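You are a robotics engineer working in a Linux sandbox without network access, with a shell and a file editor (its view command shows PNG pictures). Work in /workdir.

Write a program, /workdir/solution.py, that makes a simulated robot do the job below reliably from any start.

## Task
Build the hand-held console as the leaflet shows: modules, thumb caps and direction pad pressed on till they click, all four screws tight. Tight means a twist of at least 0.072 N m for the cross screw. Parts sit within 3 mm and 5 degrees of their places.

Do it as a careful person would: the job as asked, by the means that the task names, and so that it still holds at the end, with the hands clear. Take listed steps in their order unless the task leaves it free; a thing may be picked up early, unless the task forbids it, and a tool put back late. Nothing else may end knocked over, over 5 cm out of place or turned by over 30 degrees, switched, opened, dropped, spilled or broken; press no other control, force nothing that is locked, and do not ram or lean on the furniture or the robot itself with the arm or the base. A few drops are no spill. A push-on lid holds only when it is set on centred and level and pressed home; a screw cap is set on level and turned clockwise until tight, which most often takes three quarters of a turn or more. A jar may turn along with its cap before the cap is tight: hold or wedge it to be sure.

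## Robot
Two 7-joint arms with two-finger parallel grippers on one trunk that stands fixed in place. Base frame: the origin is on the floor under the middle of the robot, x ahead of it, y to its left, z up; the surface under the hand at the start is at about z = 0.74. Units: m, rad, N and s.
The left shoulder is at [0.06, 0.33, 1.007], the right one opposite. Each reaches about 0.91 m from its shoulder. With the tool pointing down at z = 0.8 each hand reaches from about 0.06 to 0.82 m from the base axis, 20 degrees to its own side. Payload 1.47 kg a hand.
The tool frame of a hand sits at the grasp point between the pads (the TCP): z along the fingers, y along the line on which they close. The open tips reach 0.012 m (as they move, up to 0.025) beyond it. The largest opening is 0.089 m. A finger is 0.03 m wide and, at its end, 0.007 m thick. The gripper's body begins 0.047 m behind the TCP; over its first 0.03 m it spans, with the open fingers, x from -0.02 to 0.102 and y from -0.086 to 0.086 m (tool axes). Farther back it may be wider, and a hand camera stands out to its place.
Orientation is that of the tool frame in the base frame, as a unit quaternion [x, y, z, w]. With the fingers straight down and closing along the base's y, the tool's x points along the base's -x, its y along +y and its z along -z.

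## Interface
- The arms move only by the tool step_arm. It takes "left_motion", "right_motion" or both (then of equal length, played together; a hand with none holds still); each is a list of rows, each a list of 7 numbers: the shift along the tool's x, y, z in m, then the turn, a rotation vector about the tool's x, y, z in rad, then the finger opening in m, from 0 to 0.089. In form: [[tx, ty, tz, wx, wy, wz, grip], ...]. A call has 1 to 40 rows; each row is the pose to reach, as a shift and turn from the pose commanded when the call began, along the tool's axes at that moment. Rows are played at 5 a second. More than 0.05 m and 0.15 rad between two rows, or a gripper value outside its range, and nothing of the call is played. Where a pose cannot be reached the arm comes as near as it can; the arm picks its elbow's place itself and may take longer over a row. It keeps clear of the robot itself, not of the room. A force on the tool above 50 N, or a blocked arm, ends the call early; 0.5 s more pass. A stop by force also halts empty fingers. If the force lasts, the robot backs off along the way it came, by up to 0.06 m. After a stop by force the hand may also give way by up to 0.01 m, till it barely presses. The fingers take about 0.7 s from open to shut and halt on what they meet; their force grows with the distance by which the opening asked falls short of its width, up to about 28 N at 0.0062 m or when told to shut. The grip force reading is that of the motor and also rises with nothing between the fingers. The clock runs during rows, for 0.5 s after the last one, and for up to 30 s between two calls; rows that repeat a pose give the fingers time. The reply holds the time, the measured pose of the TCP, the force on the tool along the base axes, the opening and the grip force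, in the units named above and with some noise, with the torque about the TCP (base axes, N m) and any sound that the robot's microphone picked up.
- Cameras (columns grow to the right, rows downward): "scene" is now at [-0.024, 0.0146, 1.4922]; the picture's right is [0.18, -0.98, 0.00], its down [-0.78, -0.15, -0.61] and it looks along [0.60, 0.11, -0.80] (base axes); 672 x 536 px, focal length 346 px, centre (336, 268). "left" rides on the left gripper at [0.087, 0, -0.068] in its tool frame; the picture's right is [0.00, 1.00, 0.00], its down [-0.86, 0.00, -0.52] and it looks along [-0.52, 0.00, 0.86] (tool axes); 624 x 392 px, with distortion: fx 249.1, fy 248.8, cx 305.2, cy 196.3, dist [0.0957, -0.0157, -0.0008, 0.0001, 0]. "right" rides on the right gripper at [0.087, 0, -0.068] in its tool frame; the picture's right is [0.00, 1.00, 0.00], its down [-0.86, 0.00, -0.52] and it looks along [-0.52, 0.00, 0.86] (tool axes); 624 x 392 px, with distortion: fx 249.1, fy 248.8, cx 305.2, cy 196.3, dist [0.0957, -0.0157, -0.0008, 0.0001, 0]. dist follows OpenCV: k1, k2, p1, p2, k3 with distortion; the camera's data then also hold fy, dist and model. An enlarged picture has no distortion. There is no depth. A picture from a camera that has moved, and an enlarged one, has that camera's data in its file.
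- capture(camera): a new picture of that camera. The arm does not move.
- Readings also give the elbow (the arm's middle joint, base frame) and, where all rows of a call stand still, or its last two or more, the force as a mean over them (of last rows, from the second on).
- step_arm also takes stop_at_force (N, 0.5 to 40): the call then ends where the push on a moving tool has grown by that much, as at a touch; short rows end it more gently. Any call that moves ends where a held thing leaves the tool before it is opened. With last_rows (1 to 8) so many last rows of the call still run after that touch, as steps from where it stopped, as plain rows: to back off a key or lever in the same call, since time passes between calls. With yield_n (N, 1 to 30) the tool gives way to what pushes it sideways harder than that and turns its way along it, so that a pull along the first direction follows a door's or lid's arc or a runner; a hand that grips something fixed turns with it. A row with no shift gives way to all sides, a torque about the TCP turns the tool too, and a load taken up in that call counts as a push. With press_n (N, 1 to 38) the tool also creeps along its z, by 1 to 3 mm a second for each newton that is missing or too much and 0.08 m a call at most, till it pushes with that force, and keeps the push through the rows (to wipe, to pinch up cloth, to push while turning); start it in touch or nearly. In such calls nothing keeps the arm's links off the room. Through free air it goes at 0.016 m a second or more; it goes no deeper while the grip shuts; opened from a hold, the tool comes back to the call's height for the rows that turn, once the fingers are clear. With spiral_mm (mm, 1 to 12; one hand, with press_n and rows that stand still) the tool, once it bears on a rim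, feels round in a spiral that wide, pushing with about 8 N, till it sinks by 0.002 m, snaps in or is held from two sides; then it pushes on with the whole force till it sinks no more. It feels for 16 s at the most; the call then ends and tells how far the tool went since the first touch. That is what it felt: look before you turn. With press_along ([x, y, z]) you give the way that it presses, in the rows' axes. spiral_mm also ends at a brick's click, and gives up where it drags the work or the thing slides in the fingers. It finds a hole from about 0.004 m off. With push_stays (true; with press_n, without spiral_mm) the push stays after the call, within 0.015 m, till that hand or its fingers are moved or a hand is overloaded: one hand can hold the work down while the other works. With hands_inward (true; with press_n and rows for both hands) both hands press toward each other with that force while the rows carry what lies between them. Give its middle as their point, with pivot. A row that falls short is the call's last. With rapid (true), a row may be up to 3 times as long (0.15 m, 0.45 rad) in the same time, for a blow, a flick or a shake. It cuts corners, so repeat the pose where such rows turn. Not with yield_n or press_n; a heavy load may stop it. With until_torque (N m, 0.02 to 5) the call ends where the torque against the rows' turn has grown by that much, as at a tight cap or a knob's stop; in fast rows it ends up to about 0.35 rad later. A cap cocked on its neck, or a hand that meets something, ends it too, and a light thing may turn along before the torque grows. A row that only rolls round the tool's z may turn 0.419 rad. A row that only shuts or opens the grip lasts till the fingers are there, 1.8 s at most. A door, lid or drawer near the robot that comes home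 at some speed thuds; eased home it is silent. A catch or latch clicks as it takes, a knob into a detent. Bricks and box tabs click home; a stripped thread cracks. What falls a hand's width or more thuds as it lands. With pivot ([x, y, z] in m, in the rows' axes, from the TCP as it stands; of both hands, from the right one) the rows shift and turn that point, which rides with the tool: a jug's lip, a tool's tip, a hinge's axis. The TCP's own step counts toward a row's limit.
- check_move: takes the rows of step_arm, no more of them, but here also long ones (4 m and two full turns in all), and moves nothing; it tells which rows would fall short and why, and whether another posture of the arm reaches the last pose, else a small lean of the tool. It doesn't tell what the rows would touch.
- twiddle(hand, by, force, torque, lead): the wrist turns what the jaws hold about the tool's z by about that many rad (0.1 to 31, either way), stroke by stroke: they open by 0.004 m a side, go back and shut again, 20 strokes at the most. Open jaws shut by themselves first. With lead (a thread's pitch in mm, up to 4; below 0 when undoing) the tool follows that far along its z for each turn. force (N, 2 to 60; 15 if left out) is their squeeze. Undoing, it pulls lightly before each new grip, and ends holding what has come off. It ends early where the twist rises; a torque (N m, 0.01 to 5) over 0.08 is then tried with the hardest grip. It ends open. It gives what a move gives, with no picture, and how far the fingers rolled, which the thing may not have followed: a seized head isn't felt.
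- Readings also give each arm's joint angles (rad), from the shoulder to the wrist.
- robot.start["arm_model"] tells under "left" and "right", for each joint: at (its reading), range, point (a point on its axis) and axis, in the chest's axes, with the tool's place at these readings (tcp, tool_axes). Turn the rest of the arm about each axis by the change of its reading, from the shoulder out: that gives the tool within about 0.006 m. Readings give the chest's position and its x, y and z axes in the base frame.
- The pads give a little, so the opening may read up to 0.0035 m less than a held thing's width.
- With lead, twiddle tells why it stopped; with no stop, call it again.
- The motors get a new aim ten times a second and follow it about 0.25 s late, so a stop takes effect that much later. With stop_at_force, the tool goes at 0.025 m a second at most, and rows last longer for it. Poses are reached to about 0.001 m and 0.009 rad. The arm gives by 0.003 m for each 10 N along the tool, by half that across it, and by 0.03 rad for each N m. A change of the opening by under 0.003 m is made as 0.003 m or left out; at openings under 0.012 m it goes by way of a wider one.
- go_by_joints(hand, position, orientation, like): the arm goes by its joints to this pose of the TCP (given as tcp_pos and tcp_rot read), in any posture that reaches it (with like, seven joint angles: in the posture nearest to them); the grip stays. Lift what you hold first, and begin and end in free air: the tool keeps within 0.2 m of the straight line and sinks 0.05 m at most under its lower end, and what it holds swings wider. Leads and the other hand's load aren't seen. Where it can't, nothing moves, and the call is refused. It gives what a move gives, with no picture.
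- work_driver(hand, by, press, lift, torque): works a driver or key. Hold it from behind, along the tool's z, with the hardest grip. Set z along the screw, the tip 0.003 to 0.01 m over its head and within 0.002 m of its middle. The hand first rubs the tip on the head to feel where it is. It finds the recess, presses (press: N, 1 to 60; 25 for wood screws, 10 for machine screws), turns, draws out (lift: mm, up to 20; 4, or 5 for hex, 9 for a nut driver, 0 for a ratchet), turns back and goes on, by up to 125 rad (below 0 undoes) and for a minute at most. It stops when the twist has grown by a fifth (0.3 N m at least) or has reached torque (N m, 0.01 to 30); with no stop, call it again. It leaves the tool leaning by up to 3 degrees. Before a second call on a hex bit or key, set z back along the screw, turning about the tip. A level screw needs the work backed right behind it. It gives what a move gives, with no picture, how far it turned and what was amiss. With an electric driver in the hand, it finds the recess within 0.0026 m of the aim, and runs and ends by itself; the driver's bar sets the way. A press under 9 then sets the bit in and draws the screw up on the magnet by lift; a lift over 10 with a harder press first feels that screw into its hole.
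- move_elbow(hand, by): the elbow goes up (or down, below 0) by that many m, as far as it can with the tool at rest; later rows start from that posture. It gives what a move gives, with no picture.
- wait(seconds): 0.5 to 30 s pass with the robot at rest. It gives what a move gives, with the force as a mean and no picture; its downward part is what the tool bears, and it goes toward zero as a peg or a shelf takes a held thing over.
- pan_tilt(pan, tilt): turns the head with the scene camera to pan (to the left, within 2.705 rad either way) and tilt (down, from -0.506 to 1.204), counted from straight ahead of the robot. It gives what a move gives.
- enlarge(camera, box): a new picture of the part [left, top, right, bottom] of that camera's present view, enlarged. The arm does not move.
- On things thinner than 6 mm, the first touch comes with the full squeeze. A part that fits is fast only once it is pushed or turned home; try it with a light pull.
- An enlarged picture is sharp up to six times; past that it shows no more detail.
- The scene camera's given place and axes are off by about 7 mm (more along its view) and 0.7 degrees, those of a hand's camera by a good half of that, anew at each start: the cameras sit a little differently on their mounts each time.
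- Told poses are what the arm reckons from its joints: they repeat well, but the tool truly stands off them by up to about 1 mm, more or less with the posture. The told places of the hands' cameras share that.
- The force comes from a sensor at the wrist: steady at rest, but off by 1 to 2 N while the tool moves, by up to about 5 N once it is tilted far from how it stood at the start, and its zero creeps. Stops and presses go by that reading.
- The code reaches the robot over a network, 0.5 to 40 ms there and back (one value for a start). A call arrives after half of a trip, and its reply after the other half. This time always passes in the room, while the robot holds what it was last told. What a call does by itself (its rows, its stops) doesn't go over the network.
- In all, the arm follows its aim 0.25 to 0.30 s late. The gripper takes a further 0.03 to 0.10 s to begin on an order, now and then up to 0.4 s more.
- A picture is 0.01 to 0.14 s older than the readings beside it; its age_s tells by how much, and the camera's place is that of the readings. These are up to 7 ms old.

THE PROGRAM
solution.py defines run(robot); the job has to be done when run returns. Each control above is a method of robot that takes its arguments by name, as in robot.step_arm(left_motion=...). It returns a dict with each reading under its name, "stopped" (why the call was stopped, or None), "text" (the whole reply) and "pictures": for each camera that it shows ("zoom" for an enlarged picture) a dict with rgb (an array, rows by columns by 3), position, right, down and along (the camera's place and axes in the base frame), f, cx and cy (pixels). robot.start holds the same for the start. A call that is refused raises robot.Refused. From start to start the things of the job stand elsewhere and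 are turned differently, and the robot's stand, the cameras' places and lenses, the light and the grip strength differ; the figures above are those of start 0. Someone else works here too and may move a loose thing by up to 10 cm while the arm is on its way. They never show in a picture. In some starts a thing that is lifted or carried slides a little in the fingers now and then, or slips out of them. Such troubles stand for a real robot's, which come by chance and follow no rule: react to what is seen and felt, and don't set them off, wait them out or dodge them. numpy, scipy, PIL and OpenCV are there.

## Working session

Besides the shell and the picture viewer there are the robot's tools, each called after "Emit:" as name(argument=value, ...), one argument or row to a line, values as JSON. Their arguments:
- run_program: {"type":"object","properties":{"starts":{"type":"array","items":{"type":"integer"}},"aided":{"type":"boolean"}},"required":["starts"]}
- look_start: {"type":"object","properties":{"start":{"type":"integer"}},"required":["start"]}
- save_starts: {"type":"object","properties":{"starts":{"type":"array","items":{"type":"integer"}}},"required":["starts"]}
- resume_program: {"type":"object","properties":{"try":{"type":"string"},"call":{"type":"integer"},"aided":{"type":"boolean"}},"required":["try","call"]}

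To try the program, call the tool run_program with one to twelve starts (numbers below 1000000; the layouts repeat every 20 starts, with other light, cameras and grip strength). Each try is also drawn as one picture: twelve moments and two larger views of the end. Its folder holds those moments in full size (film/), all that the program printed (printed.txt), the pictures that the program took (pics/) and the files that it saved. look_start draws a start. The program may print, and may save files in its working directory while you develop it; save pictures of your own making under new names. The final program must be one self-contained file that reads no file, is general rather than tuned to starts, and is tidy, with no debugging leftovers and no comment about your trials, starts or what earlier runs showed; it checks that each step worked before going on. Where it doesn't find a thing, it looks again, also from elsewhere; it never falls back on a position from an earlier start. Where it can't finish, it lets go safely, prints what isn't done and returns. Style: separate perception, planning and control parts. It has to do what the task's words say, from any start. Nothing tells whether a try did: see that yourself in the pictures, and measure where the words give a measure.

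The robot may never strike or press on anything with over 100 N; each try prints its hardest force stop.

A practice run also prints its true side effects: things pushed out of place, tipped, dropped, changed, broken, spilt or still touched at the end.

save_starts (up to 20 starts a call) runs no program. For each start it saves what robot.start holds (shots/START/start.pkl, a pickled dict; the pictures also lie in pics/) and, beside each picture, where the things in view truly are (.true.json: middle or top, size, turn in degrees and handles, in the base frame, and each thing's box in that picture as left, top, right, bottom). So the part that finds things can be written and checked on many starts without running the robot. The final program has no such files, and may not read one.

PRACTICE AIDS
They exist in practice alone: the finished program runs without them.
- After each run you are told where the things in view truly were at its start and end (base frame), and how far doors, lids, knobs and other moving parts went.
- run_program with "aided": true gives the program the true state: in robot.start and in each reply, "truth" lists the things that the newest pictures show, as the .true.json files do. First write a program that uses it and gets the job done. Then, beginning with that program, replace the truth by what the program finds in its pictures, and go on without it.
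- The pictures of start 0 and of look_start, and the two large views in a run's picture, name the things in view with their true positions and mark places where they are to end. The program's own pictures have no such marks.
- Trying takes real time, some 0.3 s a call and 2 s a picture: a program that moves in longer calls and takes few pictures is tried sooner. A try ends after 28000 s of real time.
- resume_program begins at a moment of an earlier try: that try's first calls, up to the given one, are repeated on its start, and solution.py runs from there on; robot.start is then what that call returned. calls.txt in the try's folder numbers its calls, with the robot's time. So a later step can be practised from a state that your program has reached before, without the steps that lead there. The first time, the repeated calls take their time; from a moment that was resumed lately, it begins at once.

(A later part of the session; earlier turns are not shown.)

Emit:
run_program(
  starts=[53,57,56,58,42,69,24,25,40,41,43,46],
)

```text
start 53: the program ran to its end; ended at 2100 s after 1415 calls; force stops 0; side effects: none; picture: runs/059_start53/film.png
truly, at the start (base frame, m): beige back shell middle [0.614, 0.165, 0.76], turned -90.0 degrees; silver flat battery middle [0.536, -0.179, 0.745], turned -34.0 degrees; green main board middle [0.75, 0.169, 0.77], turned 79.0 degrees; black screen middle [0.707, 0.435, 0.757], turned -91.0 degrees; teal front shell middle [0.5, 0.457, 0.754], turned -108.0 degrees; round speaker middle [0.484, 0.128, 0.744], turned -74.0 degrees; round speaker middle [0.48, 0.075, 0.744], turned -75.0 degrees; blue processor module middle [0.535, -0.038, 0.747], turned 59.0 degrees; red amplifier module middle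 [0.449, -0.102, 0.747], turned 110.0 degrees; black thumb cap middle [0.644, -0.022, 0.748], turned 33.0 degrees; black thumb cap middle [0.601, -0.117, 0.748], turned 19.0 degrees; orange direction pad middle [0.441, -0.218, 0.747], turned -169.0 degrees; cross screw middle [0.424, 0.106, 0.744], turned 108.0 degrees; cross screw middle [0.71, -0.194, 0.744], turned -3.0 degrees; cross screw middle [0.594, -0.242, 0.744], turned 24.0 degrees; cross screw middle [0.554, -0.104, 0.744], turned -143.0 degrees
truly, at the end (base frame, m): beige back shell middle [0.33, -0.073, 0.76], turned -91.0 degrees; silver flat battery middle [0.338, -0.074, 0.748], turned -91.0 degrees; green main board middle [0.333, -0.073, 0.769], turned -91.0 degrees; black screen middle [0.333, -0.073, 0.774], turned 90.0 degrees; teal front shell middle [0.33, -0.073, 0.769], turned -91.0 degrees; round speaker middle [0.298, -0.131, 0.747], turned -45.0 degrees; round speaker middle [0.299, -0.015, 0.747], turned -46.0 degrees; blue processor module middle [0.334, -0.049, 0.763], turned -90.0 degrees; red amplifier module middle [0.333, -0.106, 0.763], turned -90.0 degrees; black thumb cap middle [0.353, 0.013, 0.785], turned 33.0 degrees; black thumb cap middle [0.352, -0.159, 0.785], turned -10.0 degrees; orange direction pad middle [0.318, 0.013, 0.782], turned -90.0 degrees; cross screw middle [0.283, -0.183, 0.781], turned 0.0 degrees; cross screw middle [0.285, 0.038, 0.781], turned 129.0 degrees; cross screw middle [0.374, -0.184, 0.781], turned 91.0 degrees; cross screw middle [0.376, 0.037, 0.781], turned 77.0 degrees
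setback: the amplifier module has slid in the fingers
setback: the amplifier module has slid in the fingers
setback: the screw is no longer where it was
DONE

start 57: the program ran to its end; ended at 1804 s after 1283 calls; force stops 0; side effects: none; picture: runs/059_start57/film.png
truly, at the start (base frame, m): beige back shell middle [0.576, 0.028, 0.76], turned -88.0 degrees; silver flat battery middle [0.683, 0.043, 0.745], turned 179.0 degrees; green main board middle [0.753, -0.008, 0.77], turned 83.0 degrees; black screen middle [0.718, 0.22, 0.757], turned -88.0 degrees; teal front shell middle [0.59, 0.326, 0.754], turned -96.0 degrees; round speaker middle [0.637, -0.134, 0.744], turned 33.0 degrees; round speaker middle [0.441, -0.159, 0.744], turned -63.0 degrees; blue processor module middle [0.636, -0.331, 0.747], turned -13.0 degrees; red amplifier module middle [0.412, -0.292, 0.747], turned 70.0 degrees; black thumb cap middle [0.657, -0.199, 0.748], turned -20.0 degrees; black thumb cap middle [0.703, -0.306, 0.748], turned -118.0 degrees; orange direction pad middle [0.575, -0.278, 0.747], turned -170.0 degrees; cross screw middle [0.511, -0.189, 0.744], turned -27.0 degrees; cross screw middle [0.572, -0.236, 0.744], turned 119.0 degrees; cross screw middle [0.482, -0.28, 0.744], turned -167.0 degrees; cross screw middle [0.447, -0.109, 0.744], turned 155.0 degrees
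truly, at the end (base frame, m): beige back shell middle [0.352, 0.041, 0.76], turned -89.0 degrees; silver flat battery middle [0.36, 0.042, 0.748], turned -88.0 degrees; green main board middle [0.356, 0.041, 0.769], turned -89.0 degrees; black screen middle [0.356, 0.041, 0.774], turned -88.0 degrees; teal front shell middle [0.352, 0.041, 0.769], turned -88.0 degrees; round speaker middle [0.32, 0.099, 0.747], turned 51.0 degrees; round speaker middle [0.323, -0.017, 0.747], turned -91.0 degrees; blue processor module middle [0.355, 0.065, 0.763], turned -89.0 degrees; black thumb cap middle [0.373, 0.127, 0.785], turned 11.0 degrees; black thumb cap middle [0.377, -0.045, 0.785], turned -72.0 degrees; orange direction pad middle [0.338, 0.127, 0.782], turned -88.0 degrees; cross screw middle [0.309, -0.07, 0.781], turned 93.0 degrees; cross screw middle [0.395, 0.153, 0.781], turned 112.0 degrees; cross screw middle [0.401, -0.068, 0.781], turned 113.0 degrees; cross screw middle [0.304, 0.151, 0.781], turned 151.0 degrees
setback: the speaker is no longer where it was
DONE

start 56: the program ran to its end; ended at 1705 s after 1201 calls; force stops 0; side effects: none; picture: runs/059_start56/film.png
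truly, at the start (base frame, m): beige back shell middle [0.628, -0.042, 0.76], turned -93.0 degrees; silver flat battery middle [0.432, -0.038, 0.745], turned 98.0 degrees; green main board middle [0.753, -0.006, 0.77], turned -87.0 degrees; black screen middle [0.744, 0.199, 0.757], turned -100.0 degrees; teal front shell middle [0.568, 0.262, 0.754], turned -134.0 degrees; round speaker middle [0.567, -0.204, 0.744], turned 133.0 degrees; round speaker middle [0.637, -0.358, 0.744], turned 18.0 degrees; blue processor module middle [0.545, -0.372, 0.747], turned 79.0 degrees; red amplifier module middle [0.379, -0.359, 0.747], turned 84.0 degrees; black thumb cap middle [0.47, -0.345, 0.748], turned -98.0 degrees; black thumb cap middle [0.422, -0.102, 0.748], turned 131.0 degrees; orange direction pad middle [0.514, -0.086, 0.747], turned -51.0 degrees; cross screw middle [0.631, -0.203, 0.744], turned -170.0 degrees; cross screw middle [0.542, -0.01, 0.744], turned -120.0 degrees; cross screw middle [0.562, -0.282, 0.744], turned 21.0 degrees; cross screw middle [0.766, -0.432, 0.744], turned -170.0 degrees
truly, at the end (base frame, m): beige back shell middle [0.428, 0.101, 0.76], turned -34.0 degrees; silver flat battery middle [0.433, 0.108, 0.748], turned -34.0 degrees; green main board middle [0.43, 0.105, 0.769], turned -34.0 degrees; black screen middle [0.43, 0.105, 0.774], turned -34.0 degrees; teal front shell middle [0.428, 0.101, 0.769], turned -34.0 degrees; round speaker middle [0.459, 0.043, 0.747], turned -171.0 degrees; round speaker middle [0.362, 0.108, 0.747], turned 74.0 degrees; blue processor module middle [0.41, 0.118, 0.763], turned -34.0 degrees; black thumb cap middle [0.512, 0.072, 0.785], turned -58.0 degrees; black thumb cap middle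 [0.369, 0.168, 0.785], turned 158.0 degrees; orange direction pad middle [0.349, 0.139, 0.782], turned -34.0 degrees; cross screw middle [0.495, 0.002, 0.781], turned 59.0 degrees; cross screw middle [0.361, 0.201, 0.781], turned 175.0 degrees; cross screw middle [0.311, 0.125, 0.781], turned 60.0 degrees; cross screw middle [0.545, 0.078, 0.781], turned 75.0 degrees
DONE

start 58: the program ran to its end; ended at 1788 s after 1282 calls; force stops 0; side effects: none; picture: runs/059_start58/film.png
truly, at the start (base frame, m): beige back shell middle [0.678, 0.112, 0.76], turned -90.0 degrees; silver flat battery middle [0.549, 0.217, 0.745], turned 98.0 degrees; green main board middle [0.809, 0.086, 0.771], turned 84.0 degrees; black screen middle [0.743, 0.317, 0.757], turned -95.0 degrees; teal front shell middle [0.511, 0.415, 0.754], turned 74.0 degrees; round speaker middle [0.602, -0.07, 0.744], turned 71.0 degrees; round speaker middle [0.513, 0.073, 0.744], turned -116.0 degrees; blue processor module middle [0.642, -0.225, 0.747], turned -67.0 degrees; red amplifier module middle [0.511, -0.372, 0.747], turned 172.0 degrees; black thumb cap middle [0.747, -0.183, 0.748], turned -94.0 degrees; black thumb cap middle [0.669, -0.324, 0.748], turned 164.0 degrees; orange direction pad middle [0.543, 0.008, 0.747], turned -177.0 degrees; cross screw middle [0.589, 0.156, 0.744], turned 152.0 degrees; cross screw middle [0.684, -0.163, 0.744], turned -89.0 degrees; cross screw middle [0.62, -0.137, 0.744], turned -156.0 degrees; cross screw middle [0.64, -0.063, 0.744], turned 162.0 degrees
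truly, at the end (base frame, m): beige back shell middle [0.412, -0.095, 0.76], turned -91.0 degrees; silver flat battery middle [0.42, -0.096, 0.748], turned -91.0 degrees; green main board middle [0.415, -0.096, 0.769], turned -91.0 degrees; black screen middle [0.416, -0.096, 0.774], turned 89.0 degrees; teal front shell middle [0.412, -0.096, 0.769], turned -91.0 degrees; round speaker middle [0.382, -0.037, 0.747], turned -20.0 degrees; round speaker middle [0.38, -0.153, 0.747], turned -85.0 degrees; blue processor module middle [0.416, -0.072, 0.763], turned -91.0 degrees; black thumb cap middle [0.433, -0.182, 0.785], turned -81.0 degrees; black thumb cap middle [0.435, -0.01, 0.785], turned -167.0 degrees; orange direction pad middle [0.4, -0.01, 0.782], turned -180.0 degrees; cross screw middle [0.459, 0.015, 0.781], turned 169.0 degrees; cross screw middle [0.367, 0.016, 0.781], turned -144.0 degrees; cross screw middle [0.365, -0.205, 0.781], turned 86.0 degrees; cross screw middle [0.456, -0.206, 0.781], turned 67.0 degrees
setback: no amplifier module is to be seen
DONE

start 42: the program ran to its end; ended at 1676 s after 1171 calls; force stops 0; side effects: none; picture: runs/059_start42/film.png
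truly, at the start (base frame, m): beige back shell middle [0.42, 0.087, 0.76], turned -23.0 degrees; silver flat battery middle [0.636, -0.401, 0.745], turned 118.0 degrees; green main board middle [0.694, 0.071, 0.77], turned -90.0 degrees; black screen middle [0.681, 0.26, 0.757], turned -90.0 degrees; teal front shell middle [0.496, 0.369, 0.754], turned -47.0 degrees; round speaker middle [0.437, -0.086, 0.744], turned -67.0 degrees; round speaker middle [0.515, -0.103, 0.744], turned 67.0 degrees; blue processor module middle [0.527, -0.264, 0.747], turned 144.0 degrees; red amplifier module middle [0.627, 0.047, 0.747], turned 80.0 degrees; black thumb cap middle [0.62, -0.034, 0.748], turned 156.0 degrees; black thumb cap middle [0.525, -0.371, 0.748], turned -161.0 degrees; orange direction pad middle [0.425, -0.182, 0.747], turned 126.0 degrees; cross screw middle [0.482, -0.2, 0.744], turned 9.0 degrees; cross screw middle [0.6, 0.158, 0.744], turned 68.0 degrees; cross screw middle [0.705, -0.066, 0.744], turned 133.0 degrees; cross screw middle [0.603, -0.321, 0.744], turned -145.0 degrees
truly, at the end (base frame, m): beige back shell middle [0.417, 0.089, 0.76], turned -23.0 degrees; silver flat battery middle [0.42, 0.097, 0.748], turned -23.0 degrees; green main board middle [0.418, 0.093, 0.769], turned -23.0 degrees; black screen middle [0.418, 0.093, 0.774], turned -23.0 degrees; teal front shell middle [0.416, 0.09, 0.769], turned -23.0 degrees; round speaker middle [0.351, 0.083, 0.747], turned -32.0 degrees; round speaker middle [0.458, 0.038, 0.747], turned 104.0 degrees; blue processor module middle [0.396, 0.102, 0.763], turned -23.0 degrees; red amplifier module middle [0.448, 0.08, 0.763], turned -23.0 degrees; black thumb cap middle [0.504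, 0.077, 0.785], turned 162.0 degrees; black thumb cap middle [0.346, 0.144, 0.785], turned -109.0 degrees; orange direction pad middle [0.332, 0.112, 0.782], turned 158.0 degrees; cross screw middle [0.297, 0.091, 0.781], turned 24.0 degrees; cross screw middle [0.5, 0.004, 0.781], turned -6.0 degrees; cross screw middle [0.536, 0.088, 0.781], turned 61.0 degrees; processor chip middle [0.524, 0.665, 0.749], turned -90.0 degrees
DONE

start 69: the program ran to its end; ended at 1705 s after 1217 calls; force stops 0; side effects: none; picture: runs/059_start69/film.png
truly, at the start (base frame, m): beige back shell middle [0.451, 0.111, 0.76], turned -23.0 degrees; silver flat battery middle [0.651, -0.087, 0.745], turned 92.0 degrees; green main board middle [0.735, 0.077, 0.77], turned -71.0 degrees; black screen middle [0.728, 0.27, 0.757], turned -94.0 degrees; teal front shell middle [0.492, 0.353, 0.754], turned 180.0 degrees; round speaker middle [0.426, -0.328, 0.744], turned -137.0 degrees; round speaker middle [0.5, -0.131, 0.744], turned 86.0 degrees; blue processor module middle [0.463, -0.07, 0.747], turned 173.0 degrees; red amplifier module middle [0.728, -0.403, 0.747], turned -92.0 degrees; black thumb cap middle [0.589, -0.208, 0.748], turned 178.0 degrees; black thumb cap middle [0.646, -0.181, 0.748], turned 65.0 degrees; orange direction pad middle [0.604, -0.279, 0.747], turned -61.0 degrees; cross screw middle [0.529, -0.044, 0.744], turned 71.0 degrees; cross screw middle [0.585, -0.353, 0.744], turned -91.0 degrees; cross screw middle [0.388, -0.134, 0.744], turned -83.0 degrees; screw block middle [0.704, -0.135, 0.747], turned -90.0 degrees
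truly, at the end (base frame, m): beige back shell middle [0.45, 0.109, 0.76], turned -24.0 degrees; silver flat battery middle [0.453, 0.116, 0.748], turned -24.0 degrees; green main board middle [0.451, 0.112, 0.769], turned -24.0 degrees; black screen middle [0.451, 0.112, 0.774], turned -24.0 degrees; teal front shell middle [0.45, 0.109, 0.769], turned -24.0 degrees; round speaker middle [0.384, 0.104, 0.747], turned -72.0 degrees; round speaker middle [0.49, 0.057, 0.747], turned 122.0 degrees; blue processor module middle [0.429, 0.122, 0.763], turned -24.0 degrees; red amplifier module middle [0.481, 0.099, 0.763], turned -23.0 degrees; black thumb cap middle [0.38, 0.164, 0.785], turned -130.0 degrees; black thumb cap middle [0.537, 0.095, 0.785], turned 100.0 degrees; orange direction pad middle [0.366, 0.132, 0.782], turned -24.0 degrees; cross screw middle [0.367, 0.195, 0.781], turned 178.0 degrees; cross screw middle [0.532, 0.022, 0.781], turned 53.0 degrees; cross screw middle [0.569, 0.106, 0.781], turned 74.0 degrees
setback: the battery does not sit in its place
DONE

start 24: the program ran to its end; ended at 1830 s after 1233 calls; force stops 0; side effects: none; picture: runs/059_start24/film.png
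truly, at the start (base frame, m): beige back shell middle [0.39, 0.203, 0.76], turned -158.0 degrees; silver flat battery middle [0.362, -0.26, 0.745], turned 138.0 degrees; green main board middle [0.649, 0.249, 0.766], turned 180.0 degrees; black screen middle [0.707, 0.383, 0.757], turned -85.0 degrees; teal front shell middle [0.531, 0.497, 0.754], turned 131.0 degrees; round speaker middle [0.623, 0.123, 0.744], turned 41.0 degrees; round speaker middle [0.603, -0.337, 0.744], turned 87.0 degrees; blue processor module middle [0.533, -0.157, 0.747], turned -145.0 degrees; red amplifier module middle [0.611, -0.221, 0.747], turned 144.0 degrees; black thumb cap middle [0.575, -0.068, 0.748], turned -99.0 degrees; black thumb cap middle [0.504, 0.007, 0.748], turned 141.0 degrees; orange direction pad middle [0.324, -0.034, 0.747], turned -158.0 degrees; cross screw middle [0.431, -0.231, 0.744], turned 53.0 degrees; cross screw middle [0.427, 0.045, 0.744], turned -178.0 degrees; cross screw middle [0.62, 0.071, 0.744], turned 159.0 degrees; cross screw middle [0.548, 0.154, 0.744], turned -133.0 degrees
truly, at the end (base frame, m): beige back shell middle [0.397, -0.105, 0.76], turned -148.0 degrees; green main board middle [0.399, -0.108, 0.769], turned -149.0 degrees; black screen middle [0.399, -0.109, 0.774], turned -149.0 degrees; teal front shell middle [0.397, -0.105, 0.769], turned -149.0 degrees; round speaker middle [0.331, -0.109, 0.747], turned 12.0 degrees; round speaker middle [0.431, -0.048, 0.747], turned -152.0 degrees; blue processor module middle [0.419, -0.096, 0.763], turned -149.0 degrees; red amplifier module middle [0.371, -0.125, 0.763], turned -149.0 degrees; black thumb cap middle [0.482, -0.08, 0.785], turned -158.0 degrees; black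 thumb cap middle [0.335, -0.169, 0.785], turned 85.0 degrees; orange direction pad middle [0.464, -0.05, 0.782], turned -149.0 degrees; cross screw middle [0.279, -0.124, 0.781], turned -177.0 degrees; cross screw middle [0.467, -0.008, 0.781], turned 169.0 degrees; cross screw middle [0.327, -0.202, 0.781], turned 71.0 degrees; cross screw middle [0.515, -0.086, 0.781], turned 153.0 degrees; panel trestle middle [0.514, -0.737, 0.755], turned -90.0 degrees
setback: the amplifier module has slid in the fingers
DONE

start 25: the program ran to its end; ended at 1007 s after 818 calls; force stops 0; side effects: none; picture: runs/059_start25/film.png
truly, at the start (base frame, m): beige back shell middle [0.629, -0.032, 0.76], turned -85.0 degrees; silver flat battery middle [0.606, -0.23, 0.745], turned 57.0 degrees; green main board middle [0.419, -0.088, 0.765], turned 94.0 degrees; black screen middle [0.751, 0.196, 0.757], turned -82.0 degrees; teal front shell middle [0.516, 0.317, 0.754], turned -94.0 degrees; round speaker middle [0.641, -0.318, 0.744], turned 170.0 degrees; round speaker middle [0.477, -0.231, 0.744], turned 91.0 degrees; blue processor module middle [0.445, -0.424, 0.747], turned -34.0 degrees; red amplifier module middle [0.45, -0.058, 0.747], turned 138.0 degrees; black thumb cap middle [0.47, -0.351, 0.748], turned -136.0 degrees; black thumb cap middle [0.531, -0.223, 0.748], turned -131.0 degrees; orange direction pad middle [0.53, -0.287, 0.747], turned 39.0 degrees; cross screw middle [0.394, -0.247, 0.744], turned -55.0 degrees; cross screw middle [0.526, -0.373, 0.744], turned 96.0 degrees
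truly, at the end (base frame, m): beige back shell middle [0.544, 0.032, 0.76], turned -55.0 degrees; silver flat battery middle [0.55, 0.036, 0.748], turned -55.0 degrees; green main board middle [0.547, 0.033, 0.769], turned -55.0 degrees; black screen middle [0.751, 0.196, 0.757], turned -82.0 degrees; teal front shell middle [0.516, 0.317, 0.754], turned -94.0 degrees; round speaker middle [0.485, 0.061, 0.747], turned -155.0 degrees; round speaker middle [0.552, -0.033, 0.747], turned 126.0 degrees; blue processor module middle [0.506, 0.066, 0.771], turned -37.0 degrees; red amplifier module middle [0.566, 0.006, 0.763], turned -55.0 degrees; black thumb cap middle [0.47, -0.351, 0.748], turned -136.0 degrees; black thumb cap middle [0.531, -0.223, 0.748], turned -131.0 degrees; orange direction pad middle [0.53, -0.287, 0.747], turned 39.0 degrees; cross screw middle [0.394, -0.247, 0.744], turned -55.0 degrees; cross screw middle [0.526, -0.373, 0.744], turned 96.0 degrees
setback: the processor module slipped out of the fingers
setback: no processor module is to be seen
setback: no processor module is to be seen
setback: no processor module is to be seen
setback: no processor module is to be seen
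FAILED fit the processor module

start 40: the program ran to its end; ended at 1465 s after 1399 calls; force stops 0; side effects: none; picture: runs/059_start40/film.png
truly, at the start (base frame, m): beige back shell middle [0.573, 0.107, 0.76], turned -92.0 degrees; silver flat battery middle [0.385, -0.046, 0.745], turned 127.0 degrees; green main board middle [0.687, 0.122, 0.77], turned -90.0 degrees; black screen middle [0.632, 0.345, 0.757], turned -59.0 degrees; teal front shell middle [0.445, 0.411, 0.754], turned -63.0 degrees; round speaker middle [0.665, -0.201, 0.744], turned 134.0 degrees; round speaker middle [0.461, -0.31, 0.744], turned 36.0 degrees; blue processor module middle [0.424, 0.12, 0.747], turned -41.0 degrees; red amplifier module middle [0.542, -0.322, 0.747], turned -96.0 degrees; black thumb cap middle [0.591, -0.218, 0.748], turned -160.0 degrees; black thumb cap middle [0.413, -0.238, 0.748], turned -40.0 degrees; orange direction pad middle [0.518, -0.083, 0.747], turned 12.0 degrees; cross screw middle [0.656, -0.18, 0.744], turned 110.0 degrees; cross screw middle [0.765, -0.036, 0.744], turned -73.0 degrees; cross screw middle [0.606, -0.064, 0.744], turned 72.0 degrees; beech block middle [0.632, 0.345, 0.747], turned -59.0 degrees
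truly, at the end (base frame, m): beige back shell middle [0.57, 0.107, 0.76], turned -92.0 degrees; silver flat battery middle [0.578, 0.107, 0.748], turned -92.0 degrees; green main board middle [0.574, 0.107, 0.769], turned -92.0 degrees; black screen middle [0.574, 0.106, 0.774], turned -92.0 degrees; teal front shell middle [0.57, 0.107, 0.769], turned -92.0 degrees; round speaker middle [0.541, 0.166, 0.747], turned -167.0 degrees; blue processor module middle [0.575, 0.13, 0.763], turned -92.0 degrees; red amplifier module middle [0.573, 0.073, 0.764], turned -92.0 degrees; black thumb cap middle [0.591, -0.218, 0.748], turned -160.0 degrees; black thumb cap middle [0.413, -0.238, 0.748], turned -40.0 degrees; orange direction pad middle [0.518, -0.083, 0.747], turned 12.0 degrees; cross screw middle [0.521, -0.002, 0.785], turned -34.0 degrees; cross screw middle [0.528, 0.219, 0.785], turned -168.0 degrees; cross screw middle [0.457, -0.072, 0.746], turned -14.0 degrees; cross screw middle [0.612, -0.005, 0.785], turned -59.0 degrees; processor chip middle [0.524, 0.715, 0.749], turned -90.0 degrees
setback: the amplifier module has slid in the fingers
setback: the screw slipped out of the fingers
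setback: no screw is to be seen
setback: no screw is to be seen
setback: no screw is to be seen
setback: no screw is to be seen
setback: no screw is to be seen
FAILED fit the screw

start 41: the program ran to its end; ended at 1834 s after 1295 calls; force stops 0; side effects: none; picture: runs/059_start41/film.png
truly, at the start (base frame, m): beige back shell middle [0.572, 0.199, 0.76], turned -85.0 degrees; silver flat battery middle [0.568, -0.144, 0.745], turned -102.0 degrees; green main board middle [0.699, 0.168, 0.77], turned -96.0 degrees; black screen middle [0.715, 0.398, 0.757], turned -88.0 degrees; teal front shell middle [0.604, 0.471, 0.754], turned 90.0 degrees; round speaker middle [0.502, -0.144, 0.744], turned 49.0 degrees; round speaker middle [0.596, -0.274, 0.744], turned 82.0 degrees; blue processor module middle [0.406, 0.185, 0.747], turned -146.0 degrees; red amplifier module middle [0.395, -0.17, 0.747], turned 154.0 degrees; black thumb cap middle [0.576, -0.038, 0.748], turned 74.0 degrees; black thumb cap middle [0.297, -0.178, 0.748], turned -53.0 degrees; orange direction pad middle [0.659, -0.207, 0.747], turned 99.0 degrees; cross screw middle [0.551, -0.082, 0.744], turned -97.0 degrees; cross screw middle [0.48, -0.227, 0.744], turned -100.0 degrees; cross screw middle [0.529, 0.033, 0.744], turned -155.0 degrees; cross screw middle [0.637, -0.329, 0.744], turned -132.0 degrees
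truly, at the end (base frame, m): beige back shell middle [0.315, 0.003, 0.76], turned -84.0 degrees; silver flat battery middle [0.323, 0.004, 0.748], turned -85.0 degrees; green main board middle [0.319, 0.004, 0.769], turned -85.0 degrees; black screen middle [0.319, 0.004, 0.774], turned 95.0 degrees; teal front shell middle [0.315, 0.003, 0.769], turned -84.0 degrees; round speaker middle [0.29, -0.057, 0.747], turned 24.0 degrees; round speaker middle [0.279, 0.058, 0.747], turned 87.0 degrees; blue processor module middle [0.317, 0.028, 0.763], turned -85.0 degrees; red amplifier module middle [0.322, -0.029, 0.763], turned -85.0 degrees; black thumb cap middle [0.346, -0.08, 0.785], turned 49.0 degrees; black thumb cap middle [0.33, 0.091, 0.785], turned -17.0 degrees; orange direction pad middle [0.295, 0.088, 0.782], turned -175.0 degrees; cross screw middle [0.259, 0.109, 0.781], turned 106.0 degrees; cross screw middle [0.371, -0.102, 0.781], turned -157.0 degrees; cross screw middle [0.28, -0.111, 0.781], turned 113.0 degrees; cross screw middle [0.35, 0.118, 0.781], turned 96.0 degrees
setback: the amplifier module has slid in the fingers
setback: the arm finds no way there
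DONE

start 43: the program ran to its end; ended at 1332 s after 1120 calls; force stops 0; side effects: none; picture: runs/059_start43/film.png
truly, at the start (base frame, m): beige back shell middle [0.391, 0.192, 0.76], turned 84.0 degrees; silver flat battery middle [0.395, 0.001, 0.745], turned 30.0 degrees; green main board middle [0.58, 0.138, 0.756], turned 63.0 degrees; black screen middle [0.703, 0.338, 0.757], turned -86.0 degrees; teal front shell middle [0.62, 0.541, 0.754], turned -22.0 degrees; round speaker middle [0.469, 0.009, 0.744], turned -176.0 degrees; round speaker middle [0.576, -0.253, 0.744], turned -24.0 degrees; blue processor module middle [0.509, -0.097, 0.747], turned 99.0 degrees; red amplifier module middle [0.617, -0.168, 0.747], turned 76.0 degrees; black thumb cap middle [0.704, 0.053, 0.748], turned 92.0 degrees; black thumb cap middle [0.609, 0.002, 0.748], turned 169.0 degrees; orange direction pad middle [0.633, -0.247, 0.747], turned -165.0 degrees; cross screw middle [0.573, 0.0, 0.744], turned -159.0 degrees; cross screw middle [0.391, -0.133, 0.744], turned -172.0 degrees; cross screw middle [0.73, 0.256, 0.744], turned -138.0 degrees; cross screw middle [0.439, -0.089, 0.744], turned -147.0 degrees
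truly, at the end (base frame, m): beige back shell middle [0.394, 0.193, 0.76], turned 84.0 degrees; silver flat battery middle [0.386, 0.194, 0.748], turned 84.0 degrees; green main board middle [0.391, 0.194, 0.769], turned 84.0 degrees; black screen middle [0.391, 0.194, 0.774], turned -96.0 degrees; teal front shell middle [0.394, 0.193, 0.769], turned 84.0 degrees; round speaker middle [0.432, 0.248, 0.747], turned -153.0 degrees; round speaker middle [0.419, 0.132, 0.747], turned -30.0 degrees; blue processor module middle [0.388, 0.17, 0.763], turned 84.0 degrees; red amplifier module middle [0.394, 0.226, 0.763], turned 84.0 degrees; black thumb cap middle [0.704, 0.053, 0.748], turned 92.0 degrees; black thumb cap middle [0.609, 0.002, 0.748], turned 169.0 degrees; orange direction pad middle [0.633, -0.247, 0.747], turned -165.0 degrees; cross screw middle [0.361, 0.308, 0.785], turned 83.0 degrees; cross screw middle [0.451, 0.299, 0.785], turned -63.0 degrees; cross screw middle [0.428, 0.079, 0.781], turned 103.0 degrees; cross screwdriver middle [0.478, 0.598, 0.755], turned -91.0 degrees
setback: the main board is no longer where it was
setback: the screw slipped out of the fingers
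setback: the screw slipped out of the fingers
setback: the screwdriver does not reach the screw
setback: the screwdriver slipped out of the fingers
setback: no hand reaches the screwdriver
setback: no hand reaches the screwdriver
setback: no hand reaches the screwdriver
FAILED tighten a screw

start 46: the program ran to its end; ended at 664 s after 574 calls; force stops 0; side effects: none; picture: runs/059_start46/film.png
truly, at the start (base frame, m): beige back shell middle [0.566, 0.094, 0.76], turned -95.0 degrees; silver flat battery middle [0.733, -0.061, 0.745], turned -13.0 degrees; green main board middle [0.682, 0.063, 0.77], turned -91.0 degrees; black screen middle [0.734, 0.286, 0.757], turned -83.0 degrees; teal front shell middle [0.534, 0.415, 0.754], turned -140.0 degrees; round speaker middle [0.32, -0.306, 0.744], turned -60.0 degrees; round speaker middle [0.653, -0.247, 0.744], turned -90.0 degrees; blue processor module middle [0.56, -0.155, 0.747], turned -28.0 degrees; red amplifier module middle [0.569, -0.297, 0.747], turned 144.0 degrees; black thumb cap middle [0.559, -0.219, 0.748], turned 67.0 degrees; black thumb cap middle [0.449, -0.185, 0.748], turned -7.0 degrees; orange direction pad middle [0.481, -0.391, 0.747], turned -5.0 degrees; cross screw middle [0.742, 0.075, 0.744], turned -19.0 degrees; cross screw middle [0.483, -0.184, 0.744], turned 74.0 degrees; cross screw middle [0.373, -0.106, 0.744], turned 165.0 degrees; cross screw middle [0.465, -0.151, 0.744], turned -107.0 degrees
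truly, at the end (base frame, m): beige back shell middle [0.355, 0.056, 0.76], turned -92.0 degrees; silver flat battery middle [0.362, 0.056, 0.748], turned -93.0 degrees; green main board middle [0.359, 0.056, 0.769], turned -92.0 degrees; black screen middle [0.734, 0.286, 0.757], turned -83.0 degrees; teal front shell middle [0.534, 0.415, 0.754], turned -140.0 degrees; round speaker middle [0.321, -0.001, 0.747], turned -3.0 degrees; round speaker middle [0.326, 0.115, 0.747], turned -92.0 degrees; blue processor module middle [0.56, -0.155, 0.747], turned -28.0 degrees; red amplifier module middle [0.411, 0.138, 0.756], turned 103.0 degrees; black thumb cap middle [0.559, -0.219, 0.748], turned 67.0 degrees; black thumb cap middle [0.449, -0.185, 0.748], turned -7.0 degrees; orange direction pad middle [0.481, -0.391, 0.747], turned -5.0 degrees; cross screw middle [0.742, 0.074, 0.744], turned -55.0 degrees; cross screw middle [0.483, -0.184, 0.744], turned 74.0 degrees; cross screw middle [0.373, -0.106, 0.744], turned 165.0 degrees; cross screw middle [0.465, -0.151, 0.744], turned -107.0 degrees
setback: the amplifier module has slid in the fingers
setback: the amplifier module slipped out of the fingers
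setback: the fingers met something beside the amplifier module
setback: the hand met something on its way down
setback: the amplifier module is no longer where it was
FAILED fit the amplifier module
```

```bash
cd /workdir && ls && wc -l src/*.py && cat sm ln mk && ls dev | head -100
```

```text
__pycache__
dev
lg
ln
mk
pics
runs
shots
sm
solution.py
src
src_058
start0
    99 src/a_geometry.py
   281 src/b_models.py
   255 src/c_vision.py
   343 src/d_survey.py
   492 src/e_planning.py
   349 src/f_control.py
   749 src/g_job.py
  2568 total
#!/bin/bash
# sm RUN : one-line-per-task summary
grep -n "TASK\|CHECK\|setback\|short by\|^seated\|^tug\|^gauge\|^crown\|^head at\|^driven\|REFUSED\|Error" $(ls -d runs/$1*)/log.txt | cut -c1-85 | sed 's/  */ /g; s/^[0-9]*:short by/sb/; s/^[0-9]*:CHECKPOINT [0-9]* call/ck/; s/^[0-9]*:seated [a-z ]*\[ *\([-0-9.]*\) *\([-0-9.]*\) *\([-0-9.]*\).*\]/seat \1 \2 \3/; s/fit the //; s/^[0-9]*:tug \(.....\).*/tug \1/; s/^[0-9]*:gauge \(.....\).*/g \1/; s/:TASK/:T/; s/^[0-9]*:head at/head/; s/^[0-9]*:driven/driven/; s/tighten a screw/tighten/; s/setback: /!/' | tr '\n' ';' | sed 's/;\([0-9]*:T \)/\n\1/g' | tail -${2:-30}; echo
#!/bin/bash
# ln RUN from to [width] : compact full log lines
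sed -n "$2,$3p" $(ls -d runs/$1*)/log.txt | sed 's/  */ /g; s/ r[0-9.]* / /; s/{.stop_at_force.: \([0-9.]*\)}/sf\1/; s/ tilt 0.0//; s/\[ /[/g; s/ \]/]/g; s/stopped in row \([0-9]*\).*/STOP\1/; s/.pivot.: \[[^]]*\],* *//; s/.press_n.: /pn/; s/.until_torque.: /ut/; s/0\. 0\. 0\. 0\. 0\. 0\./0/' | cut -c1-${4:-170}
#!/bin/bash
cd /workdir
if [ -n "$1" ]; then cat src/*.py dev/harness.py dev/$1.py > solution.py; else cat src/*.py > solution.py; fi
python3 -m py_compile solution.py && (python3 -m pyflakes solution.py 2>/dev/null | grep -v redefinition | head)
ck.txt
e1.py
fake.py
fv.py
g1.pkl
g1.py
g2.pkl
g2.py
g3.pkl
g3.py
g4.py
g5.py
g6.py
g_job_old.txt
geo.py
harness.py
k1.py
kin0.py
lib0.py
load.py
m1.py
m10.py
m11.py
m12.py
m13.py
m2.py
m3.py
m4.py
m5.py
m6.py
m7.py
m8.py
m9.py
mods.py
mont.py
multi.pkl
off.py
pr.py
refine.py
sub.py
surveys
t1.py
t2.py
t3.py
t4.py
t5.py
t6.py
t7.py
t8.py
t9.py
u1.py
views0.pkl
x1.py
x10.py
x11.py
x12.py
x2.py
x3.py
x4.py
x5.py
x6.py
x7.py
x8.py
x9.py
```

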